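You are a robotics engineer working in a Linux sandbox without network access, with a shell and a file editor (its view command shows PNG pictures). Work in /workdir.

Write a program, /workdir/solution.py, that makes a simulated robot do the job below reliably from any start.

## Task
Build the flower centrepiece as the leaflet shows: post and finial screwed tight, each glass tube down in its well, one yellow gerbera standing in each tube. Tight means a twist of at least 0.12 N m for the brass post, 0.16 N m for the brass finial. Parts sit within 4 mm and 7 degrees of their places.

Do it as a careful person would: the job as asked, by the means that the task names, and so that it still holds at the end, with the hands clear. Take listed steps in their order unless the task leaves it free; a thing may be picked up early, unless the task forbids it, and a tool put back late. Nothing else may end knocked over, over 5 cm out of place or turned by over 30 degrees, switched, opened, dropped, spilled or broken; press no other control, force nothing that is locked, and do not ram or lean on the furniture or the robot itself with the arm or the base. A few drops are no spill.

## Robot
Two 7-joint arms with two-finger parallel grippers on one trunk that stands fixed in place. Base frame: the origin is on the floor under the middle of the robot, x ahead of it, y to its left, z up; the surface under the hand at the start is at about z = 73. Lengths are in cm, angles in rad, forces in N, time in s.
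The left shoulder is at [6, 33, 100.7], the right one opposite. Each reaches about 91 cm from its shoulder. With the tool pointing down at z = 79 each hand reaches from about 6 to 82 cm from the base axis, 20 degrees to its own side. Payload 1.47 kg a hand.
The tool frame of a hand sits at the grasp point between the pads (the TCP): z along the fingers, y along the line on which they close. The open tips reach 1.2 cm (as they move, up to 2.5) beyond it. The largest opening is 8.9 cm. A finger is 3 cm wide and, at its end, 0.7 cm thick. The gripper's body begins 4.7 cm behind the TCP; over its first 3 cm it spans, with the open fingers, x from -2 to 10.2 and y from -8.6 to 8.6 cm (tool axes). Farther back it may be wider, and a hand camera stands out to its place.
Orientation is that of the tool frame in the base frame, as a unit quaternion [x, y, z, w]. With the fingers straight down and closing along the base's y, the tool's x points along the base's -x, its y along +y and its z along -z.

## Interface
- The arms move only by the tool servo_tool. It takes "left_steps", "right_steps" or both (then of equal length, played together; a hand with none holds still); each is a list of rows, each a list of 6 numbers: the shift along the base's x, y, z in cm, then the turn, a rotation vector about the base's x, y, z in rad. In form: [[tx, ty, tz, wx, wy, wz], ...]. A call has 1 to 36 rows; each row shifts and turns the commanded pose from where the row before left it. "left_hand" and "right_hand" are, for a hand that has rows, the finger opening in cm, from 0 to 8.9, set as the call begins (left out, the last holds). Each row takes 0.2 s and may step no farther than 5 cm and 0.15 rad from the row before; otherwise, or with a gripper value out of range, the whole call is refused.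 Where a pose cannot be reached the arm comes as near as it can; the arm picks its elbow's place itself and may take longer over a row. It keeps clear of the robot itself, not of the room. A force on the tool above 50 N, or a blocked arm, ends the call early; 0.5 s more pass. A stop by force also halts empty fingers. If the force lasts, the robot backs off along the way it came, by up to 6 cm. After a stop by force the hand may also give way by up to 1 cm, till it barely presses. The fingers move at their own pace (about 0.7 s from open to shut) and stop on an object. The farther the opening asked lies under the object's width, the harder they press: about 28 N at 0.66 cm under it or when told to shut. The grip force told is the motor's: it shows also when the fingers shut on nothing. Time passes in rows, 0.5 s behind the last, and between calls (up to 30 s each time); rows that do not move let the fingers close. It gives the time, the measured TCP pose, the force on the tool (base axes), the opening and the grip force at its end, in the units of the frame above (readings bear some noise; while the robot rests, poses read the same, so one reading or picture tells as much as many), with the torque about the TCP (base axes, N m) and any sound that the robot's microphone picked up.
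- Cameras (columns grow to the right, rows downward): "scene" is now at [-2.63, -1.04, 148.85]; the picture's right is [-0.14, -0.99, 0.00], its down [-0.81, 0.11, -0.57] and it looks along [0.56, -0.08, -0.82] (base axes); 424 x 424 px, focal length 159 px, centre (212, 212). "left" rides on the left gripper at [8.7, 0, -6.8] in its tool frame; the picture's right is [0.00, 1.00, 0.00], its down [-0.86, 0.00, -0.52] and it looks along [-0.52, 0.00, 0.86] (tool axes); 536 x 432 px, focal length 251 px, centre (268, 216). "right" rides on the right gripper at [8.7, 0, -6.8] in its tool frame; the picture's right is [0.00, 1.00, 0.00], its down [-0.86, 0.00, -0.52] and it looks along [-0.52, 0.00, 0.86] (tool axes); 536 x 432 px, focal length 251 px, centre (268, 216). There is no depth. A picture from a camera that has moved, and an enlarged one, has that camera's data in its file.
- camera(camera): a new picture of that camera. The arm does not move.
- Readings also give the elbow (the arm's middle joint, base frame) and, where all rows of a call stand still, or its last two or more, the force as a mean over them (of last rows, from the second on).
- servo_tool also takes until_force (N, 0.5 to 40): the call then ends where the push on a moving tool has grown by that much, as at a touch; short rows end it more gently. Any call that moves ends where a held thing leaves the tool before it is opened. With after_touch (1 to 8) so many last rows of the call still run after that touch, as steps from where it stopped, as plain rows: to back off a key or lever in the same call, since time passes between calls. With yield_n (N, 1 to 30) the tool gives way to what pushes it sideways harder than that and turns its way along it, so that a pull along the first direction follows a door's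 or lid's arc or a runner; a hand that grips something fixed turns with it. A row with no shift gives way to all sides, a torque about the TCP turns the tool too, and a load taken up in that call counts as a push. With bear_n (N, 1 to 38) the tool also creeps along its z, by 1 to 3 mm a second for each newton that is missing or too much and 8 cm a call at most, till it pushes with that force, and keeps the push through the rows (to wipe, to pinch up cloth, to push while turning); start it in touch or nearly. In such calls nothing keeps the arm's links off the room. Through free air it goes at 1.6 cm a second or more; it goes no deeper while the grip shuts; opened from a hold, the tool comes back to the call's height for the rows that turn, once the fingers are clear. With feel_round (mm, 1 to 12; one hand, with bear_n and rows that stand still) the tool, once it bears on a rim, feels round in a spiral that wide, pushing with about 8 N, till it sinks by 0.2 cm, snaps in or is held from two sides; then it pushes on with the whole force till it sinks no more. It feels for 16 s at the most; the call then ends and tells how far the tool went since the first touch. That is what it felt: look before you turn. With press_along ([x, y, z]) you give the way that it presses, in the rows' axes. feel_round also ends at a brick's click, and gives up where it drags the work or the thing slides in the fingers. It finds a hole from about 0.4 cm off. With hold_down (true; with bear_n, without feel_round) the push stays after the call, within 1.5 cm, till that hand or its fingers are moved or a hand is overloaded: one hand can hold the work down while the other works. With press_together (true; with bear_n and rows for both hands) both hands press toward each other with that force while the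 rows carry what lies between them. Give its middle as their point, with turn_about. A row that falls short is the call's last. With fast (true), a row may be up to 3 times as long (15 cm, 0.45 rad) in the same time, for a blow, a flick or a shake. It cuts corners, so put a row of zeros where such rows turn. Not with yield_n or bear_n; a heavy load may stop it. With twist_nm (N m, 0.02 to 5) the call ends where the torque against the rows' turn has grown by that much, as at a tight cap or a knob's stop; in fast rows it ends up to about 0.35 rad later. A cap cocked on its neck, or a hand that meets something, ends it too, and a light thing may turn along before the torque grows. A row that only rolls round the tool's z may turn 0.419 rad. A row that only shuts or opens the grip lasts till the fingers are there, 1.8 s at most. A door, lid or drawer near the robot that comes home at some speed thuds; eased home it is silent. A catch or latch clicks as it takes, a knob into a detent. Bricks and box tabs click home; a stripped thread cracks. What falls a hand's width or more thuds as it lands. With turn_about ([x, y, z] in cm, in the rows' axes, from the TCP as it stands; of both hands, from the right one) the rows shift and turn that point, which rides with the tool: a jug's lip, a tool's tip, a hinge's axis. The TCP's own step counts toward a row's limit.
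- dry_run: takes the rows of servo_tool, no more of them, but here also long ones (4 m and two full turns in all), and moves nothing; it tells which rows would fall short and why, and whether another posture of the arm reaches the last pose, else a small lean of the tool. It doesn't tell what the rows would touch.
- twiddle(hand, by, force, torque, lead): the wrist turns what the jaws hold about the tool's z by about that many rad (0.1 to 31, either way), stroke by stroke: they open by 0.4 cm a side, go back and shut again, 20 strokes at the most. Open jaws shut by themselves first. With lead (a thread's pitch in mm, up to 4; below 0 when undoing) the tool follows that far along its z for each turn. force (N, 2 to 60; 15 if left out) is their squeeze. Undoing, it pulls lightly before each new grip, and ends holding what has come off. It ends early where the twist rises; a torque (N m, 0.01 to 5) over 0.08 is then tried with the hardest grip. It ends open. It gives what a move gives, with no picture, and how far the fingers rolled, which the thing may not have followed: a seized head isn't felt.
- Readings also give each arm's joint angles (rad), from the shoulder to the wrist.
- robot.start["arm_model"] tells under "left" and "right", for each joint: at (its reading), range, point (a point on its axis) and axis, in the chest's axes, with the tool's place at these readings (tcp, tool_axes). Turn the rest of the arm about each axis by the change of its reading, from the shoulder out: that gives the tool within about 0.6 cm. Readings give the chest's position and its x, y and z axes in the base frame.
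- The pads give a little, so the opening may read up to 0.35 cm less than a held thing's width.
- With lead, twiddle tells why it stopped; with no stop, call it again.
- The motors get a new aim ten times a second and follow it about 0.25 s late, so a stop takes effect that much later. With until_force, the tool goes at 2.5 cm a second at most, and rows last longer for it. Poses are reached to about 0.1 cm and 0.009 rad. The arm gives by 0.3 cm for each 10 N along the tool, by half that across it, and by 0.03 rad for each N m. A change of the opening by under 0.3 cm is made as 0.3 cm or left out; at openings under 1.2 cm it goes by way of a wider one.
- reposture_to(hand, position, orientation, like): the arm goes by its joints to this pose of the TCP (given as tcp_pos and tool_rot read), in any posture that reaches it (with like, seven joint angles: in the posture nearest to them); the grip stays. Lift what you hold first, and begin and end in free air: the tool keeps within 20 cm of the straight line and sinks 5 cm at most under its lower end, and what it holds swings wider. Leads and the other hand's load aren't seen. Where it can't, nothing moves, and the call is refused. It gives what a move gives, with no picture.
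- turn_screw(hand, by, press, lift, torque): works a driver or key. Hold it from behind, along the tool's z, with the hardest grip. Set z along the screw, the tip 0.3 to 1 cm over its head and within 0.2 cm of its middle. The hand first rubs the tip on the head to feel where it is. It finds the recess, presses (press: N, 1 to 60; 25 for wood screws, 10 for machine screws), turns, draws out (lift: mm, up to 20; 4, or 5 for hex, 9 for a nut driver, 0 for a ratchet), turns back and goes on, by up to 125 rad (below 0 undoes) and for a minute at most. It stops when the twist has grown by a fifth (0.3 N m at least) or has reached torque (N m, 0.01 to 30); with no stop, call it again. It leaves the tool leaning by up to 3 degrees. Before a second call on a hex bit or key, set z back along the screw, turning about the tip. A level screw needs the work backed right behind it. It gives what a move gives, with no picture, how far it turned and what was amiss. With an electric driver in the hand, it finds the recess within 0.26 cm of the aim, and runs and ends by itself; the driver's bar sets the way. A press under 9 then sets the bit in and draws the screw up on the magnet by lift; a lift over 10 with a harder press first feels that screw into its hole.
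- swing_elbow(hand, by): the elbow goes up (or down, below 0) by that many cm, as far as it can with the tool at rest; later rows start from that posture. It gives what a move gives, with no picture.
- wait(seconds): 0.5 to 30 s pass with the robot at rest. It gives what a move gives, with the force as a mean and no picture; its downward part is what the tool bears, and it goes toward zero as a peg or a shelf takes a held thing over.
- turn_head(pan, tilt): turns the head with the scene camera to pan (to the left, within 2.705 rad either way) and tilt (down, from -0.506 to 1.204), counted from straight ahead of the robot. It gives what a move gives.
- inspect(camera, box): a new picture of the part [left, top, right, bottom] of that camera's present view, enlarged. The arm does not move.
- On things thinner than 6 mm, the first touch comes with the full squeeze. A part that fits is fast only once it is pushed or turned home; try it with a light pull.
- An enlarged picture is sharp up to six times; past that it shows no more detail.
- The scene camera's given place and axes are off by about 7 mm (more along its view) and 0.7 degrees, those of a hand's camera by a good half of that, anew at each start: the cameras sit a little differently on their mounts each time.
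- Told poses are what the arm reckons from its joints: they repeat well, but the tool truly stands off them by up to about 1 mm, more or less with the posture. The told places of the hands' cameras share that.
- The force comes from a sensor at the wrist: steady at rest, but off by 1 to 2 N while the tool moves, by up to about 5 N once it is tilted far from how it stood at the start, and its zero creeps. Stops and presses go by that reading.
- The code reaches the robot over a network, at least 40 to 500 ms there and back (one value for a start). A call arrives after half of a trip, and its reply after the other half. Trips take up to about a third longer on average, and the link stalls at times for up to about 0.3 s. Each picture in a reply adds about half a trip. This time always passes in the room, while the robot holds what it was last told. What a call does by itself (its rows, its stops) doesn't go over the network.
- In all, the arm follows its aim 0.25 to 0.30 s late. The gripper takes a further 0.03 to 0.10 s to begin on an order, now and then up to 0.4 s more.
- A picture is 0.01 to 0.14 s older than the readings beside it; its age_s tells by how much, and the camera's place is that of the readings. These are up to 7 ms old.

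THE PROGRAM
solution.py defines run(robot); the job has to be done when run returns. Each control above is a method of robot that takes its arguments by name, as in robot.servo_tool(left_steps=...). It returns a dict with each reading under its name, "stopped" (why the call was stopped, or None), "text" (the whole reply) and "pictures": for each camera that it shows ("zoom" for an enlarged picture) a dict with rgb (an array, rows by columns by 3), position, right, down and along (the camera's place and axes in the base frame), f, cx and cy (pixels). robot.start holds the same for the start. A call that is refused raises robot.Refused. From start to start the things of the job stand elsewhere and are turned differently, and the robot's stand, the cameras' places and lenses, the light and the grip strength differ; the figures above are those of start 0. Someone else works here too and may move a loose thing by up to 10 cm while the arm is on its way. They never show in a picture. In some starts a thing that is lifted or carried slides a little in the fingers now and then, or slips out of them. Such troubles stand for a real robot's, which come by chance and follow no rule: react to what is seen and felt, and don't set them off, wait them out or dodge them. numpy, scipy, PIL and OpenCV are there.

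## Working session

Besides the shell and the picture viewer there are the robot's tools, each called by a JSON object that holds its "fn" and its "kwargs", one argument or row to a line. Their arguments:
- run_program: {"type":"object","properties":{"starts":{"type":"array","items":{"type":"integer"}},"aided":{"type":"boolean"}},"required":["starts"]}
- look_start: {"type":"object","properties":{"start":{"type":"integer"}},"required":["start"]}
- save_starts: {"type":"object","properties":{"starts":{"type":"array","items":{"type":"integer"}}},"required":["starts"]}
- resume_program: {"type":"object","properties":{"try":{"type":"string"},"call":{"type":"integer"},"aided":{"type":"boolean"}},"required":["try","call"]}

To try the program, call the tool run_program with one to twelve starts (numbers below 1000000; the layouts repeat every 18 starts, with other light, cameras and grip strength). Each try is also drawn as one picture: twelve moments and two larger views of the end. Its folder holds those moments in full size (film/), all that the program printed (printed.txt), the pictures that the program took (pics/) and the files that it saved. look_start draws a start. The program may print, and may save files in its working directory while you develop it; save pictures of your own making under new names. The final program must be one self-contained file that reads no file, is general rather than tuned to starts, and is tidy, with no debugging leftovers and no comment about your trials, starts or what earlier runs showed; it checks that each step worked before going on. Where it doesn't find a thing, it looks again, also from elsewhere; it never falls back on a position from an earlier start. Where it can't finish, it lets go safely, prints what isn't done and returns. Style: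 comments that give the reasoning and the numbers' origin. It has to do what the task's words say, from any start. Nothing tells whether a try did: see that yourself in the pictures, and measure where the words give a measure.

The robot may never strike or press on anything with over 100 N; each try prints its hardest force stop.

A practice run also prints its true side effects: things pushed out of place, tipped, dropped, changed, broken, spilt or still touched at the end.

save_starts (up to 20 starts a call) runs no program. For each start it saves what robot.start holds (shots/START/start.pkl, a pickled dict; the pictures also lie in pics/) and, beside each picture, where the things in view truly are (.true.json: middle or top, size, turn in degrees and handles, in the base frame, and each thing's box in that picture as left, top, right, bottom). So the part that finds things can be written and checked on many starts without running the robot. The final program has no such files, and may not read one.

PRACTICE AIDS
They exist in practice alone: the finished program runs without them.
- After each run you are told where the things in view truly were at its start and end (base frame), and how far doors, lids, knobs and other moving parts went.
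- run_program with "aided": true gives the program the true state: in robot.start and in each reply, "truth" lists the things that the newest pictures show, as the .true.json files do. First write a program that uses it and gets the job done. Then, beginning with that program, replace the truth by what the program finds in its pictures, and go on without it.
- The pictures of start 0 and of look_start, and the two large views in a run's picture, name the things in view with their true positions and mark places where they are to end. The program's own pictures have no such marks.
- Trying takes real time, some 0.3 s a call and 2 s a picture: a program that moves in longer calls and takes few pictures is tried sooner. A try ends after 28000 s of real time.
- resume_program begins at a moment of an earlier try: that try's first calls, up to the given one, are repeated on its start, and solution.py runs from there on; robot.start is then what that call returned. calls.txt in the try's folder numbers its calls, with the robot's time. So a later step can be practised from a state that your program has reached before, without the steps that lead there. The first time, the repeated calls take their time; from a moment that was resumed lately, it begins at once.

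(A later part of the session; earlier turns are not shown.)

View /workdir/view/a.png

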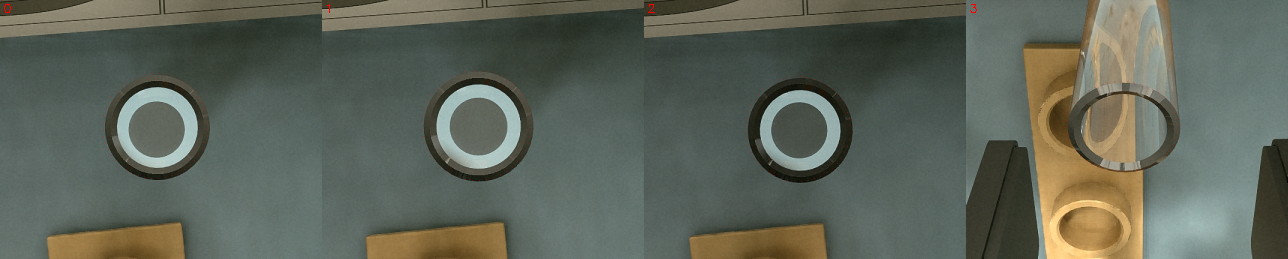

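```bash
cd /workdir && ls && wc -l src/* && cat src/p0_head.py src/p1*.py
```

```text
__pycache__
build.py
c0.npy
cal
devlib.py
devrun.py
devsol.py
drops.py
dump.py
f1.txt
f2.txt
fake.py
final.py
kin.py
lg.sh
main.py
main_old.py
meas.py
mkscene.py
mont.py
off.py
pics
plantx.py
rect.py
runs
safe1.py
scenes
shots
showshots.py
sm.sh
solution.py
src
start0
sub.py
sv.py
t1.py
t10.py
t11.py
t2.py
t3.py
t4.py
t5.py
t6.py
t7.py
t8.py
t9.py
view
   162 src/p0_head.py
   200 src/p1_arm.py
   175 src/p2_view.py
    97 src/p3_fit.py
   224 src/p4_things.py
   278 src/p5_find.py
   263 src/p6_scene.py
   412 src/p7_worker.py
   341 src/p8_job.py
  2152 total
"""Build the flower centrepiece: post, holder, finial, five tubes, five flowers.

Lengths are in cm and angles in degrees unless a name says otherwise.  A pose
of a hand is [x, y, z, yaw, lean, roll]: yaw is the heading of the side that
carries the camera, lean tips the fingers from straight down toward that side,
and roll tips them to its left.  Without roll the closing line is level.
"""
import collections
import contextlib
import itertools

import cv2
import numpy as np
from scipy import ndimage
from scipy.optimize import least_squares
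from scipy.spatial import KDTree
from scipy.spatial.transform import Rotation

# The parts' sizes, measured in enlarged pictures and by touch.
TABLE = 73.0
FOOT_R, FOOT_TOP, FOOT_STUD_TOP = 8.5, TABLE + 1.8, TABLE + 3.1
WELL_CIRCLE, WELL_R, WELL_BOTTOM = 6.0, 1.37, TABLE + 1.0
POST_R, POST_BODY, POST_LENGTH, STUD_R = 1.1, 5.5, 8.1, 0.3
POST_TOP = FOOT_TOP + POST_BODY
HUB_R, HUB_HEIGHT, RING_IN, RING_OUT, RING_HEIGHT = 1.5, 1.6, 1.38, 1.8, 0.85
HUB_TOP = POST_TOP + HUB_HEIGHT
FINIAL_OUTLINE = ((1.0, 0.0), (1.0, 1.1), (1.48, 1.4), (1.48, 2.3), (1.0, 2.8))  # radius, height
FINIAL_R, FINIAL_BAND, FINIAL_HEIGHT = 1.5, 1.85, 2.8  # the band is its widest part
TUBE_R, TUBE_BORE_R, TUBE_LENGTH, TUBE_FLOOR = 1.3, 1.1, 10.0, 0.35
TUBE_TOP = WELL_BOTTOM + TUBE_LENGTH
STEM_R, STEM_LENGTH, HEAD_R, HEAD_AT, FLOWER_LENGTH = 0.3, 14.6, 3.0, 15.6, 16.4
FLOWER_LEAN = 4.7  # with its end in the tube's middle and its stem on the rim

# The robot, from its description.
OPEN = 8.9
CAMERA_AT = np.array([8.66, 0.0, -6.775])
CAMERA_AXES = np.array([[0.0, 1.0, 0.0], [-0.856, 0.0, -0.517], [-0.517, 0.0, 0.856]])
CAMERA_TILT = 31.1  # at this lean the hand's camera looks straight down
ROW_TURN = 7.0  # a row may turn by 0.15 rad = 8.6 degrees
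MAX_ROWS = 36
LINK_R = 5.5  # half the thickness of the forearm and wrist

UP = np.array([0.0, 0.0, 1.0])


class Setback(Exception):
    """A step did not work out; looking again and trying anew may mend it."""


class NoWay(Setback):
    """A hand cannot get to where it should."""


def heading(angle):
    angle = np.radians(angle)
    return np.stack([np.cos(angle), np.sin(angle), np.zeros_like(angle)], -1)


def bearing(vector):
    return float(np.degrees(np.arctan2(vector[1], vector[0])))


def wrap(angle, period=360.0):
    return (angle + period / 2) % period - period / 2


def unit(vector):
    return vector / np.linalg.norm(vector, axis=-1, keepdims=True)


def at_height(point, z):
    return np.array([point[0], point[1], z])


def apart(a, b):
    """Distance in the plan view."""
    return float(np.hypot(a[0] - b[0], a[1] - b[1]))


def pose_at(point, yaw, lean=0.0, roll=0.0):
    return np.array([*point, yaw, lean, roll], float)


def shifted(pose, shift):
    return pose + np.r_[shift, 0.0, 0.0, 0.0]


def turned_by(pose, yaw):
    return pose + [0.0, 0.0, 0.0, yaw, 0.0, 0.0]


def tool_axes(yaw, lean, roll=0.0):
    """The tool's x, y and z axes as columns."""
    angles = np.radians([yaw, lean, roll])
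    (cy, cl, cr), (sy, sl, sr) = np.cos(angles), np.sin(angles)
    return (np.array([[cy, -sy * cr, sy * sr], [sy, cy * cr, -cy * sr], [0.0, sr, cr]])
            @ np.array([[cl, 0.0, sl], [0.0, -1.0, 0.0], [sl, 0.0, -cl]]))


def pose_of(point, axes):
    x, y, z = axes.T
    return pose_at(point, wrap(bearing(y) + 90), *np.degrees([np.arctan2(x[2], -z[2]), -np.arcsin(y[2])]))


def tilting(axis):
    """The matrix of the least turn that takes the vertical into this axis."""
    return Rotation.from_rotvec(np.cross(UP, axis) / np.sinc(np.arccos(min(axis[2], 1.0)) / np.pi)).as_matrix()


def tipped(pose, pivot, axis):
    """The pose turned about a point by as much as the axis is from upright."""
    turn = tilting(axis)
    return pose_of(pivot + turn @ (pose[:3] - pivot), turn @ tool_axes(*pose[3:]))


def fingers(pose):
    """The direction in which the fingers point."""
    return tool_axes(*pose[3:])[:, 2]


def alike(pose, other):
    return np.linalg.norm(pose[:3] - other[:3]) < 2.0 and np.abs(wrap(pose[3:] - other[3:])).max() < 8.0


def between(start, end, step, turn=ROW_TURN):
    """Poses from just after start to end, at most step and turn apart."""
    change = end - start
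    count = max(np.linalg.norm(change[:3]) / step, np.linalg.norm(change[3:]) / turn, 1.0)
    return list(np.linspace(start, end, int(np.ceil(count)) + 1)[1:])


def tip_length(gap):
    """How far the finger tips reach past the TCP; they swing back as they open."""
    return float(np.interp(gap, [0.0, 3.0, 4.5, 7.0, OPEN], [2.5, 2.47, 2.35, 1.85, 1.2]))


def hand_boxes(gap):
    """The hand as boxes [x0, x1, y0, y1, z0, z1] in the tool frame.

    The sizes come from pictures that one hand took of the other.  The first
    two boxes are the pads.
    """
    tip, half = tip_length(gap), gap / 2
    wide = float(np.interp(gap, [0.0, 4.5, OPEN], [5.4, 7.2, 8.6]))
    boxes = []
    for x, y0, y1, z0, z1 in ((1.6, half, half + 0.7, tip - 3.8, tip),
                              (1.2, half, half + 1.3, tip - 4.3, tip - 0.8),
                              (1.7, half, half + 2.4, tip - 6.0, tip - 3.8),
                              (1.9, half, (half + 2.4 + wide) / 2, -8.0, tip - 4.8),
                              (2.0, half, wide, -9.0, tip - 5.9)):
        boxes += [[-x, x, y0, y1, z0, z1], [-x, x, -y1, -y0, z0, z1]]
    boxes += [[-2.4, 2.4, -5.3, 5.3, -9.0, -4.7],  # body
              [-3.8, 3.8, -5.3, 5.3, -20.0, -9.0],  # body and flange
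              [-5.8, -3.0, -1.8, 1.8, -12.3, -8.0],  # plug
              [7.6, 10.7, -1.4, 1.4, -10.0, -6.5],  # camera
              [3.0, 9.0, -1.0, 1.0, -13.3, -8.5]]  # its stalk
    return np.array(boxes)


def hand_corners(pose, gap):
    corners = hand_boxes(gap)[:, list(itertools.product((0, 1), (2, 3), (4, 5)))].reshape(-1, 3)
    return pose[:3] + corners @ tool_axes(*pose[3:]).T

class Chain:
    """An arm's kinematics, to foresee what the servo makes of a path."""

    def __init__(self, start, side):
        model = start["arm_model"][side]
        chest, origin = np.array(start["chest axes"]).T, np.array(start["chest position"])
        self.zero, self.limits = np.array(model["at"]), np.array(model["range"])
        self.points = np.array(model["point"]) @ chest.T + origin
        self.axes = unit(np.array(model["axis"]) @ chest.T)
        self.tcp = chest @ model["tcp"] + origin
        self.tool = chest @ np.array(model["tool_axes"]).T
        self.cross = np.cross(np.eye(3)[None], self.axes[:, None])

    def forward(self, joints):
        """TCP, tool axes, and a point on and the direction of each joint's axis."""
        turn = (joints - self.zero)[:, None, None]
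        steps = np.eye(3) + np.sin(turn) * self.cross + (1 - np.cos(turn)) * (self.cross @ self.cross)
        rot, shift, points, axes = np.eye(3), np.zeros(3), [], []
        for step, point, axis in zip(steps, self.points, self.axes):
            points.append(rot @ point + shift)
            axes.append(rot @ axis)
            rot = rot @ step
            shift = points[-1] - rot @ point
        return rot @ self.tcp + shift, rot @ self.tool, np.array(points), np.array(axes)

    def links(self, joints):
        """Points along the middle of the forearm and the wrist."""
        _, tool, points, axes = self.forward(joints)
        wrist, flange = points[4], points[6]
        forearm = axes[4] * np.sign(axes[4] @ (wrist - points[3]))
        return np.r_[wrist - np.arange(0.0, 31.0, 5.0)[:, None] * forearm, flange - np.array([[4.0], [9.0]]) * tool[:, 2]]

    def follow(self, joints, poses):
        """The joints at each of these closely spaced poses, or None if one is out of reach.

        The servo takes the least joint motion, which damped least squares
        imitates.  Paths near a joint's limit or a stretched arm are turned
        down, since there the servo swings the elbow or falls short.
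        """
        track = []
        for pose in poses:
            want, before = tool_axes(*pose[3:]), joints
            for _ in range(4):
                tcp, tool, points, axes = self.forward(joints)
                spin = want @ tool.T
                error = np.r_[(pose[:3] - tcp) / 100, (spin - spin.T)[[2, 0, 1], [1, 2, 0]] / 2]
                if np.abs(error).max() < 2e-3:
                    break
                jacobian = np.r_[np.cross(axes, tcp - points).T / 100, axes.T]
                joints = joints + jacobian.T @ np.linalg.solve(jacobian @ jacobian.T + 1e-4 * np.eye(6), error)
            else:
                return None
            room = np.minimum(joints - self.limits[:, 0], self.limits[:, 1] - joints)
            if room.min() < 0.12 or np.abs(joints - before).max() > 0.6:
                return None
            track.append(joints)
        return track


class Arm:
    """One arm with its gripper and camera."""

    def __init__(self, robot, side):
        self.robot, self.side = robot, side
        self.chain = Chain(robot.start, side)
        self.shoulder = self.chain.points[0]
        self.load = None
        self.update(robot.start)
        self.rebase()
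        self.goal, self.shunned = self.pose, []
        self.mount = np.zeros(6)  # the camera's true shift and turn on its mount
        self.white = np.ones(3, np.float32)  # its colour cast
        # The told camera place carries a small offset of its own against the told TCP.
        picture = robot.start["pictures"][side]
        self.offset = picture["position"] - (self.tcp + self.axes @ CAMERA_AT)
        self.picture_size = np.array(picture["rgb"].shape[1::-1])
        self.focal = picture["f"]

    def update(self, reply):
        self.tcp = np.array(reply[self.side + "_tcp_pos"])
        self.axes = Rotation.from_quat(reply[self.side + "_tool_rot"]).as_matrix()
        self.joints = np.array(reply[self.side + "_joint angles"])
        self.force = np.array(reply[self.side + "_force"])
        self.torque = np.array(reply[self.side + "_torque"])
        self.gap = reply[self.side + "_finger_gap"]
        return reply

    def measured(self):
        return pose_of(self.tcp, self.axes)

    def rebase(self):
        """Take the measured pose as the commanded one, as the robot does after a stop."""
        self.pose, self.aim_axes = self.measured(), self.axes

    def unwrapped(self, pose):
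        """The same pose, with its yaw written within half a turn of the present one."""
        return np.r_[pose[:3], self.pose[3] + wrap(pose[3] - self.pose[3]), pose[4:]]

    def nearest(self, goals):
        """The pose of that (cost, pose, label) goal to which the hand has the least to turn."""
        if not goals:
            raise Setback(f"the {self.side} hand has no room at its goal")
        return min((self.unwrapped(pose) for _, pose, _ in goals), key=lambda pose: abs(pose[3] - self.pose[3]))

    def surface(self):
        """Points on the hand, the forearm and the column under the shoulder, for the other arm to keep clear of."""
        ball = np.r_[np.eye(3), -np.eye(3), unit(np.array(list(itertools.product((-1.0, 1.0), repeat=3))))]
        links = self.chain.links(self.joints)[:, None] + (LINK_R + 1.5) * ball
        hand = hand_corners(self.pose, self.gap)[:, None] + 1.5 * ball[:6]
        column = self.shoulder + np.arange(-24.0, 9.0, 4.0)[:, None, None] * UP + 12.0 * heading(np.arange(0, 360, 20))
        return np.concatenate([points.reshape(-1, 3) for points in (links, hand, column)])

    def holds(self):
        return self.gap > max(2 * self.load.thing.radius - 0.5, self.load.thing.radius)

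    def check_load(self):
        if not self.holds():
            raise Setback(f"the {self.load.thing.name} slipped out of the fingers")

    def servo(self, rows, opening=None, **options):
        options[self.side + "_steps"] = [[float(value) for value in row] for row in rows]
        if opening is not None:
            options[self.side + "_hand"] = float(opening)
        return self.update(self.robot.servo_tool(**options))

    def move(self, goal, step=4.0, opening=None, **options):
        """Go straight to a pose.  Returns why the move was stopped, or None."""
        poses = between(self.pose, goal, step)
        for first in range(0, len(poses), MAX_ROWS):
            rows = []
            for pose in poses[first:first + MAX_ROWS]:
                axes = tool_axes(*pose[3:])
                rows.append([*(pose - self.pose)[:3], *Rotation.from_matrix(axes @ self.aim_axes.T).as_rotvec()])
                self.pose, self.aim_axes = pose, axes
            stopped = self.servo(rows, opening, **options)["stopped"]
            if stopped:
                self.rebase()
                return stopped
        return None

    def go(self, goal, **options):
        """A move that is meant to meet nothing."""
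        stopped = self.move(goal, **options)
        if self.load:
            self.check_load()
        if stopped or np.linalg.norm(self.pose[:3] - self.tcp) > 1.5:
            self.give_up(stopped or "it fell short")

    def give_up(self, reason):
        """Note that the hand's goal could not be reached, so that the next attempt prefers another."""
        self.rebase()
        self.shunned.append(self.goal)
        raise Setback(f"the {self.side} hand did not get to its goal ({reason})")

    def reposture(self, pose, joints):
        """Go by the joints to a pose, in the posture nearest to these."""
        orientation = Rotation.from_matrix(tool_axes(*pose[3:])).as_quat()
        self.update(self.robot.reposture_to(hand=self.side, position=pose[:3].tolist(), like=joints,
                                            orientation=orientation.tolist()))
        self.rebase()

    def rise(self, by):
        self.go(shifted(self.pose, by * UP), step=2.0)

    def rest(self, seconds=0.5):
        self.update(self.robot.wait(seconds=seconds))

    def settle(self):
        """Trim away what is left between the aim and the measured pose."""
        for _ in range(3):
            shift = self.pose[:3] - self.tcp
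            turn = Rotation.from_matrix(self.aim_axes @ self.axes.T).as_rotvec()
            if np.linalg.norm(shift) > 1.5 or np.linalg.norm(turn) > 0.1:
                self.give_up("it fell short")
            if np.linalg.norm(shift[:2]) < 0.05 and np.linalg.norm(turn) < 0.006:
                return
            self.servo([[*shift, *turn], [0] * 6, [0] * 6])

    def grip(self, opening):
        self.servo([[0] * 6], opening)
        return self.gap

    def photo(self, target=None, radius=None):
        """A picture from the hand's camera: all of its view, or enlarged around a point."""
        self.rest()
        if target is None:
            return View(self.robot.camera(camera=self.side)["pictures"][self.side], self)
        x, y, depth = CAMERA_AXES @ (self.axes.T @ (target - self.tcp) - CAMERA_AT) - self.mount[:3]
        size = self.picture_size
        half = size / 2 * np.clip(2 * self.focal * radius / max(depth, 1.0) / size[1], 1 / 6, 1.0)
        middle = np.clip(size / 2 + self.focal * np.array([x, y]) / max(depth, 1.0), half, size - half)
        box = [int(value) for value in np.r_[middle - half, middle + half]]
        return View(self.robot.inspect(camera=self.side, box=box)["pictures"]["zoom"], self)


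def viewpoint(target, distance, yaw, lean=CAMERA_TILT):
    """The pose at which the hand's camera has the target in the middle of its picture."""
    return pose_at(target - tool_axes(yaw, lean) @ (CAMERA_AT + distance * CAMERA_AXES[2]), yaw, lean)
```

```bash
cd /workdir && cat src/p2*.py src/p3*.py src/p4*.py
```

```text
QUIET = 12.0  # added to all colours, this keeps the grain of dark parts small in their ratios


class View:
    """A picture with the place of the camera that took it."""

    def __init__(self, picture, arm):
        self.arm, self.gap = arm, arm.gap
        self.rgb = picture["rgb"]
        self.told_place = picture["position"] - arm.offset
        self.told_axes = unit(np.array([picture["right"], picture["down"], picture["along"]]))
        self.focal = picture["f"]
        self.centre = np.array([picture["cx"], picture["cy"]]) - 0.5

    def camera(self, mount=None):
        """The camera's true place and axes (as rows)."""
        mount = self.arm.mount if mount is None else mount
        return (self.told_place + mount[:3] @ self.told_axes,
                Rotation.from_rotvec(mount[3:]).as_matrix() @ self.told_axes)

    def project(self, points, mount=None):
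        place, axes = self.camera(mount)
        local = (points - place) @ axes.T
        return local[..., :2] / np.maximum(local[..., 2:], 0.5) * self.focal + self.centre

    def scale(self, point):
        """Pixels per cm at this point."""
        place, axes = self.camera()
        return self.focal / max((point - place) @ axes[2], 0.5)

    def smooth(self, blur=0.8):
        """The picture with the foot's marble as neutral, and NaN on the hand's own fingers."""
        image = cv2.GaussianBlur(self.rgb.astype(np.float32), (0, 0), blur) / self.arm.white
        hidden = np.zeros(image.shape[:2], np.uint8)
        to_base = CAMERA_AXES.T @ self.told_axes
        for box in hand_boxes(self.gap)[:-4]:
            corners = np.array(list(itertools.product(*(box.reshape(3, 2) + [-0.25, 0.25]))))
            pixels = self.project((corners - CAMERA_AT) @ to_base + self.told_place)
            cv2.fillConvexPoly(hidden, cv2.convexHull(pixels.round().astype(np.int32)), 1)
        image[hidden > 0] = np.nan
        return image + QUIET

    def tones(self):
        """Redness, yellowness and brightness, as logarithms: shade then changes only the last."""
        red, green, blue = np.moveaxis(np.log(self.smooth()), -1, 0)
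        return np.dstack([red - green, green - blue, (red + green + blue) / 3])

    def read(self, image, points):
        """The image's values where it shows these points; NaN outside it."""
        return resample(image, self.project(np.asarray(points).reshape(1, -1, 3)))[0].reshape(
            np.shape(points)[:-1] + image.shape[2:])

    def lay(self, image, plan, z):
        """The image as it falls on a plan at height z; NaN outside it."""
        place, axes = self.camera()
        lens = np.array([[self.focal, 0, self.centre[0]], [0, self.focal, self.centre[1]], [0, 0, 1]])
        grid = np.array([[0, plan.cell, 0], [plan.cell, 0, 0], plan.point((0, 0), z) - place]).T
        return cv2.warpPerspective(image, lens @ axes @ grid, plan.x.shape[::-1], borderValue=(np.nan,) * 4,
                                   flags=cv2.INTER_LINEAR | cv2.WARP_INVERSE_MAP)

    def steepness(self, x, y, z):
        """The cosine of the angle between the vertical and the ray to a point."""
        place = self.camera()[0]
        return (place[2] - z) / np.sqrt((place[0] - x) ** 2 + (place[1] - y) ** 2 + (place[2] - z) ** 2)

    def shows(self, point):
        """Whether a point is in the picture and not behind the fingers."""
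        return bool(np.isfinite(self.read(self.smooth(), point)).all())


def resample(image, pixels):
    return cv2.remap(image, pixels.astype(np.float32), None, cv2.INTER_LINEAR, borderValue=(np.nan,) * 4)


# Redness and yellowness with the marble as neutral: brass (0.2, 1.0), petals (0.3, 1.5),
# wood (0.2, 0.3) to (0.35, 0.55), stems (-0.25, 0.4).
def is_gold(tones):
    return (tones[..., 1] - tones[..., 0] > 0.45) & (tones[..., 0] > -0.03)


def is_green(tones):
    return (tones[..., 0] < -0.12) & (tones[..., 1] > 0.14)


class Plan:
    """A grid over a level rectangle, on which pictures are laid to compare them."""

    def __init__(self, low, high, cell):
        self.cell = cell
        self.x, self.y = np.meshgrid(np.arange(low[0], high[0], cell), np.arange(low[1], high[1], cell), indexing="ij")

    def index(self, points):
        """The cells under these points, as an index into a map."""
        cells = np.round((np.asarray(points)[..., :2] - [self.x[0, 0], self.y[0, 0]]) / self.cell).astype(int)
        return tuple(np.moveaxis(np.clip(cells, 0, np.array(self.x.shape) - 1), -1, 0))

    def offsets(self, radius):
        """The x and y of a square kernel's cells."""
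        span = np.arange(-int(radius / self.cell) - 1, int(radius / self.cell) + 2) * self.cell
        return np.meshgrid(span, span, indexing="ij")

    def moved(self, field, shift):
        """A map that holds at each cell the field's value at that cell plus the shift."""
        matrix = np.float32([[1, 0, -shift[1] / self.cell], [0, 1, -shift[0] / self.cell]])
        return cv2.warpAffine(field, matrix, field.shape[::-1])

    def peaks(self, score, least, spacing):
        """The cells of the score's peaks, best first."""
        score, cells = np.nan_to_num(score), []
        while score.max() > least and len(cells) < 12:
            cell = np.unravel_index(score.argmax(), score.shape)
            cells.append(cell)
            score = np.where(np.hypot(self.x - self.x[cell], self.y - self.y[cell]) < spacing, 0, score)
        return cells

    def point(self, cell, z):
        return np.array([self.x[cell], self.y[cell], z])


def directions(field, faint):
    """Level a field of edges or lines, and tell where it is seen.

    Each is a complex number of twice its normal's angle, so that it reads alike
    from either side.  Its size is brought near 1 once it is well above faint:
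    a clear edge then counts no less than a glaring one.
    """
    seen = np.isfinite(field)
    field = np.where(seen, field, 0)
    return field / (np.abs(field) + faint), seen.astype(np.float32)


def edges(plan, view, z, faint):
    """The edges in the plane at height z; faint is a contrast per cm."""
    flat = view.lay(np.log(view.smooth()), plan, z)
    flat -= cv2.GaussianBlur(flat, (0, 0), 0.35 / plan.cell)  # takes out the soft slopes of shadows
    along_x, along_y = np.gradient(flat, plan.cell, axis=(0, 1))
    return directions(((along_x + 1j * along_y) ** 2).mean(-1), faint ** 2)


def dark_lines(plan, view, z):
    """The thin dark lines in the plane at height z, from the brightness's curvature."""
    flat = cv2.GaussianBlur(view.lay(np.log(view.smooth(0.6)).mean(-1), plan, z), (0, 0), 0.08 / plan.cell)
    along_x, along_y = np.gradient(flat, plan.cell)
    (xx, xy), yy = np.gradient(along_x, plan.cell), np.gradient(along_y, plan.cell, axis=1)
    return directions((xx - yy + 2j * xy) * (xx + yy > 0), 1.5)


def correlate(image, kernel):
    return cv2.filter2D(image.astype(np.float32), -1, kernel.astype(np.float32), borderType=cv2.BORDER_CONSTANT)


def ring_votes(plan, field, seen, radius, width):
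    """Per cell: how well edges run round it at this radius, and how much of that ring is seen."""
    x, y = plan.offsets(radius + 2 * width)
    ring = np.exp(-0.5 * ((np.hypot(x, y) - radius) / width) ** 2)
    ring /= ring.sum()
    angle = 2 * np.arctan2(y, x)
    return correlate(field.real, ring * np.cos(angle)) + correlate(field.imag, ring * np.sin(angle)), correlate(seen, ring)


def five_fold(plan, score):
    """The best mean of a score over five places on the wells' circle, and the angle that gives it."""
    angles = np.arange(0.0, 72.0, 2.0)
    best, angle = np.full(score.shape, -1.0), np.zeros(score.shape)
    for turn in angles:
        mean = sum(plan.moved(score, shift) for shift in five_places(np.zeros(3), turn)) / 5
        angle[mean > best] = turn
        best = np.maximum(best, mean)
    return best, angle


def five_places(centre, angle):
    return centre + WELL_CIRCLE * heading(angle + 72.0 * np.arange(5))


# What sets a thing off from its surroundings, as weights on red, green and blue.
DARKER = np.array([-1.0, -1.0, -1.0]) / 3
WARMER = np.array([1.0, 0.3, -1.0])
YELLOWER = np.array([0.5, 0.5, -1.0])
GREENER = np.array([-0.5, 1.0, -0.5])


def circle(centre, radius, axis=UP, count=60):
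    across = unit(np.cross(axis, UP if abs(axis[2]) < 0.9 else heading(0.0)))
    angle = np.linspace(0, 2 * np.pi, count, endpoint=False)[:, None]
    return centre + radius * (np.cos(angle) * across + np.sin(angle) * np.cross(axis, across))


def turned(base, axis, outline):
    """Points on a turned body, from its outline of (radius, height) pairs."""
    return np.concatenate([circle(base + height * axis, radius, axis, 36) for radius, height in outline])


class Trace:
    """Where one picture shows the edge of one convex body, near its expected outline."""

    COUNT = 48

    def __init__(self, view, smooth, body, cue, reach):
        corners = view.project(body)
        hull = cv2.convexHull(corners.astype(np.float32), returnPoints=False)[:, 0]
        sides = corners[np.roll(hull, -1)] - corners[hull]
        lengths = np.linalg.norm(sides, axis=1)
        ends = np.cumsum(lengths)
        along = (np.arange(self.COUNT) + 0.5) / self.COUNT * ends[-1]
        side = np.searchsorted(ends, along)
        self.view, self.first, self.second = view, hull[side], np.roll(hull, -1)[side]
        self.blend = (1 - (ends[side] - along) / lengths[side])[:, None]
        self.normal = unit(sides[side])[:, ::-1] * [1, -1]
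        self.scale = view.scale(body.mean(0))
        expected = self.outline(body)
        self.normal *= np.sign(((expected - expected.mean(0)) * self.normal).sum())

        # Read the colours along each normal, in half pixels from inside to outside.
        count = int(2 * max(reach * self.scale, 2.0))
        steps = np.arange(-count - 2, count + 3) / 2
        pixels = expected[:, None] + steps[None, :, None] * self.normal[:, None]
        colours = resample(smooth, pixels)
        self.visible = np.isfinite(colours).all((1, 2))
        colours = np.nan_to_num(colours, nan=1.0)
        drop = (colours[:, :-4] - colours[:, 4:]) / colours.mean(1, keepdims=True)
        strength = np.sqrt((drop ** 2).mean(-1)) if cue is None else drop @ cue
        steps = steps[2:-2]
        best = (strength * (1 - 0.4 * (steps / steps[-1]) ** 2)).argmax(1)
        self.found = self.visible & (best > 0) & (best < len(steps) - 1) & (strength.max(1) > 0.025)
        best = np.clip(best, 1, len(steps) - 2)
        before, peak, after = (strength[np.arange(self.COUNT), best + k] for k in (-1, 0, 1))
        between_steps = np.clip((after - before) / np.maximum(4 * peak - 2 * before - 2 * after, 1e-6), -1, 1)
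        self.edge = expected + (steps[best] + between_steps / 2)[:, None] * self.normal

    def outline(self, body, mount=None):
        return self.view.project(body[self.first] * (1 - self.blend) + body[self.second] * self.blend, mount)

    def misses(self, body, mount=None):
        """How far the body's outline lies outside each edge that was found, in pixels."""
        return ((self.outline(body, mount) - self.edge) * self.normal).sum(1)[self.found]


def fit(views, shape, guess, spread, reaches, calibrate=False):
    """Lay a shape's outlines on the edges in the pictures.

    shape turns the parameters into a list of (convex body, cue).  spread is how
    far each may stray from its guess, and reaches are the shrinking distances
    in which edges are sought.  To calibrate, the last six parameters are the
    camera's mount.  Returns the parameters and, per picture and body, the
    share of the outline that has its edge where it should.
    """
    values = guess = np.array(guess, float)
    spread = np.array(spread, float)
    smooths = [view.smooth() for view in views]

    def trace(reach):
        if calibrate:
            views[0].arm.mount = values[-6:].copy()
        return [[Trace(view, smooth, body, cue, reach) for body, cue in shape(values)]
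                for view, smooth in zip(views, smooths)]

    def misses(trial, traces, tolerance):
        bodies, mount = shape(trial), trial[-6:] if calibrate else None
        parts = [one.misses(body, mount) / max(tolerance * one.scale, 0.6)
                 for row in traces for one, (body, _) in zip(row, bodies)]
        # Stray edges weigh in by their logarithm only; the pull toward the guess stays a square.
        edges = np.concatenate(parts)
        return np.r_[np.sign(edges) * np.sqrt(np.log1p(edges ** 2)), (trial - guess) / spread]

    for reach in reaches:
        values = least_squares(misses, values, x_scale=spread, args=(trace(reach), reach / 5), max_nfev=12).x
    shares = [[(np.abs(one.misses(body)) < max(0.08 * one.scale, 1.0)).sum() / max(one.visible.sum(), one.COUNT / 2)
               for one, (body, _) in zip(row, shape(values))] for row in trace(0.3)]
    return values, np.array(shares)


class Turned:
    """A part that is round about an axis, which runs from its base to its top."""

    slope = 0.0  # of its axis, when it lies on the table
    stereo = [1.0, 1.0, 0.5, 0.2, 0.1]  # its freedom when pictures from several places are to tell height and tilt too

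    def __init__(self, base, axis=UP):
        self.base, self.axis = np.array(base, float), unit(np.array(axis, float))

    @classmethod
    def resting(cls, spot, axis):
        """The part with its middle over a spot and its lowest point at that spot's height."""
        thing = cls(spot - axis * cls.length / 2, axis)
        return cls(thing.base + (spot[2] - thing.lowest()) * UP, axis)

    @classmethod
    def lying(cls, spot, way):
        """The part on its side over a spot, with its top end toward a heading."""
        return cls.resting(spot, unit(heading(way) + cls.slope * UP))

    def at(self, height):
        return self.base + height * self.axis

    def lowest(self):
        return min(body[:, 2].min() for body in self.bodies())

    def end_for_end(self):
        return type(self)(self.at(self.length), -self.axis)

    @property
    def middle(self):
        return self.at(self.length / 2)

    @property
    def upright(self):
        return self.axis[2] > 0.97

    @property
    def propped(self):
        """Whether it rests on something else than the bare table, so that its height and tilt are not known."""
        return self.lowest() > TABLE + 0.3 or 0.04 < abs(self.axis[2]) < 0.998

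    def sight(self):
        """The middle and the radius of what a close look should show."""
        return self.middle, self.length / 2 + 1.5

    def bodies(self):
        return [turned(self.base, self.axis, outline) for outline in self.outlines]

    def shape(self):
        return [(body, YELLOWER) for body in self.bodies()]

    def surface(self):
        """Points all over the part, for keeping clear of it."""
        rings = []
        for outline in self.outlines:
            radii, heights = np.array(outline).T
            for height in np.linspace(heights[0], heights[-1], int(np.ptp(heights) / 0.8) + 2):
                radius = np.interp(height, heights, radii)
                rings.append(circle(self.at(height), radius, self.axis, int(radius * 8) + 2))
        return np.concatenate(rings)

    def freedom(self):
        """How far a fit may shift the part in x, y and z, swing it and tilt it (rad).

        One picture tells little of the distance, so the height and the tilt are held.
        """
        return [1.0, 1.0, 0.005, 0.001 if self.upright else 0.3, 0.001]

    def varied(self, change):
        side = unit(np.cross(UP if abs(self.axis[2]) < 0.9 else heading(0.0), self.axis))
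        axis = unit(self.axis + change[3] * side + change[4] * np.cross(self.axis, side))
        return type(self)(self.middle + change[:3] - axis * self.length / 2, axis)


class Post(Turned):
    name, length, radius = "post", POST_LENGTH, POST_R
    outlines = (((POST_R, 0.0), (POST_R, POST_BODY)), ((STUD_R, POST_BODY), (STUD_R, POST_LENGTH)))


class Finial(Turned):
    name, length, radius = "finial", FINIAL_HEIGHT, FINIAL_R
    outlines = (FINIAL_OUTLINE,)

    def freedom(self):
        """A fallen finial may lean on something."""
        return super().freedom() if self.upright else [1.0, 1.0, 0.05, 0.3, 0.1]


class Tube(Turned):
    name, length, radius = "tube", TUBE_LENGTH, TUBE_R
    outlines = (((TUBE_R, 0.0), (TUBE_R, TUBE_LENGTH)),)

    def shape(self):
        """From above a standing tube is a dark ring; a lying one shows faint sides."""
        if not self.upright:
            return [(self.bodies()[0], None)]
        return [(circle(self.at(TUBE_LENGTH), TUBE_R), DARKER)]

    def sight(self):
        return (self.at(TUBE_LENGTH), 3.0) if self.upright else super().sight()

    def freedom(self):
        """The sharp rim does tell its height: the tube may stand on the table, in the stand or in a well."""
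        return [1.0, 1.0, 0.4, 0.001, 0.001] if self.upright else super().freedom()


class Flower(Turned):
    name, length, radius = "flower", FLOWER_LENGTH, STEM_R
    upright, propped = False, True  # it can neither stand by itself nor lie flat
    slope = (HEAD_R - STEM_R) / HEAD_AT
    outlines = (((STEM_R, 0.0), (STEM_R, STEM_LENGTH)),
                ((STEM_R, STEM_LENGTH), (1.2, HEAD_AT - 0.1), (HEAD_R, HEAD_AT), (HEAD_R, FLOWER_LENGTH)))

    def stem(self):
        return np.linspace(self.base, self.at(STEM_LENGTH), 50)

    def lies_under(self, other):
        gaps, nearest = KDTree(other.stem()[:, :2]).query(self.stem()[:, :2])
        closest = gaps.argmin()
        return gaps[closest] < 2 * STEM_R and other.stem()[nearest[closest], 2] > self.stem()[closest, 2]

    def shape(self, length=STEM_LENGTH):
        """The stem, and its end once more: that short edge alone tells the place along it."""
        return [(turned(self.base, self.axis, ((STEM_R, 0.0), (STEM_R, end))), GREENER) for end in (length, 1.0)]


class Holder:
    """The holder; its first ring lies at the given angle, before the tilt to its axis."""

    name, radius, upright = "holder", HUB_R, True
    stereo = [1.0, 1.0, 0.5, 8.0, 0.1, 0.1]

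    def __init__(self, base, angle, axis=UP):
        self.base = self.middle = np.array(base, float)
        self.angle, self.axis = float(angle), unit(axis)
        self.propped = self.base[2] > TABLE + 0.3

    def at(self, height):
        return self.base + height * self.axis

    def rings(self, height):
        return self.at(height) + five_places(np.zeros(3), self.angle) @ tilting(self.axis).T

    def lowest(self):
        return self.rings(0.0)[:, 2].min()

    def sight(self):
        return self.base, WELL_CIRCLE + RING_OUT + 1.0

    def shape(self):
        return [(turned(ring, self.axis, ((RING_OUT, 0.0), (RING_OUT, RING_HEIGHT))), DARKER) for ring in self.rings(0.0)]

    def surface(self):
        rings = self.rings(RING_HEIGHT)
        return np.concatenate([circle(ring, RING_OUT, self.axis, 16) for ring in rings]
                              + [np.linspace(self.at(RING_HEIGHT), ring, 8) for ring in rings]
                              + [circle(self.at(HUB_HEIGHT), HUB_R, self.axis, 12)])

    def freedom(self):
        return [1.0, 1.0, 0.03, 8.0, 0.001, 0.001]

    def varied(self, change):
        return Holder(self.base + change[:3], self.angle + change[3], self.axis + [*change[4:], 0.0])


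class Foot:
    """The foot, its first well at the given angle.  Once the holder is on, twist is how far it is turned from that."""

    name = "foot"

    def __init__(self, base, angle, twist=None):
        self.base, self.angle, self.twist = np.array(base, float), float(angle), twist

    def wells(self, z):
        return five_places(at_height(self.base, z), self.angle)

    def lowest(self):
        return TABLE

    def holder(self):
        return Holder(at_height(self.base, POST_TOP), self.angle + self.twist)

    def tube(self, index):
        """A tube as it stands in a well, led by its ring."""
        well = self.wells(WELL_BOTTOM)[index]
        return Tube(well, self.holder().rings(RING_HEIGHT / 2)[index] - well)

    def flower(self, index):
        """A flower as it stands in a tube, leaning outward and so away from the others."""
        tube, outward = self.tube(index), heading(self.angle + 72.0 * index)
        return Flower(tube.at(TUBE_FLOOR), tube.axis + np.radians(FLOWER_LEAN) * outward)

    def shape(self):
        """The top's rim, the five wells under their chamfers, and the rings over them."""
        return ([(circle(at_height(self.base, FOOT_TOP), FOOT_R, count=120), WARMER)]
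                + [(circle(well, WELL_R), None) for well in self.wells(FOOT_TOP - 0.15)]
                + ([] if self.twist is None else self.holder().shape()))

    def freedom(self):
        return [1.0, 1.0, 0.03, 8.0, 4.0]

    def varied(self, change):
        return Foot(self.base + change[:3], self.angle + change[3], None if self.twist is None else self.twist + change[4])

    def surface(self):
        top = at_height(self.base, FOOT_TOP)
        return np.concatenate([circle(top, radius, count=int(radius * 8)) for radius in np.arange(1.5, FOOT_R + 0.1)]
                              + [[at_height(top, FOOT_STUD_TOP)]])


def refine(thing, views, reaches=(0.6, 0.3, 0.15), stereo=False):
    """The thing as these pictures show it, and the share of each of its outlines that they bear out."""
    spread = thing.stereo if stereo else thing.freedom()
    change, shares = fit(views, lambda trial: thing.varied(trial).shape(), np.zeros(len(spread)), spread, reaches)
    return thing.varied(change), shares.mean(0)


def best_views(views, point, count=4):
    """Those of the pictures that show a point most nearly from above."""
    ranked = sorted(views, key=lambda view: -view.steepness(*point))
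    return list(itertools.islice((view for view in ranked if view.shows(point)), count))
```

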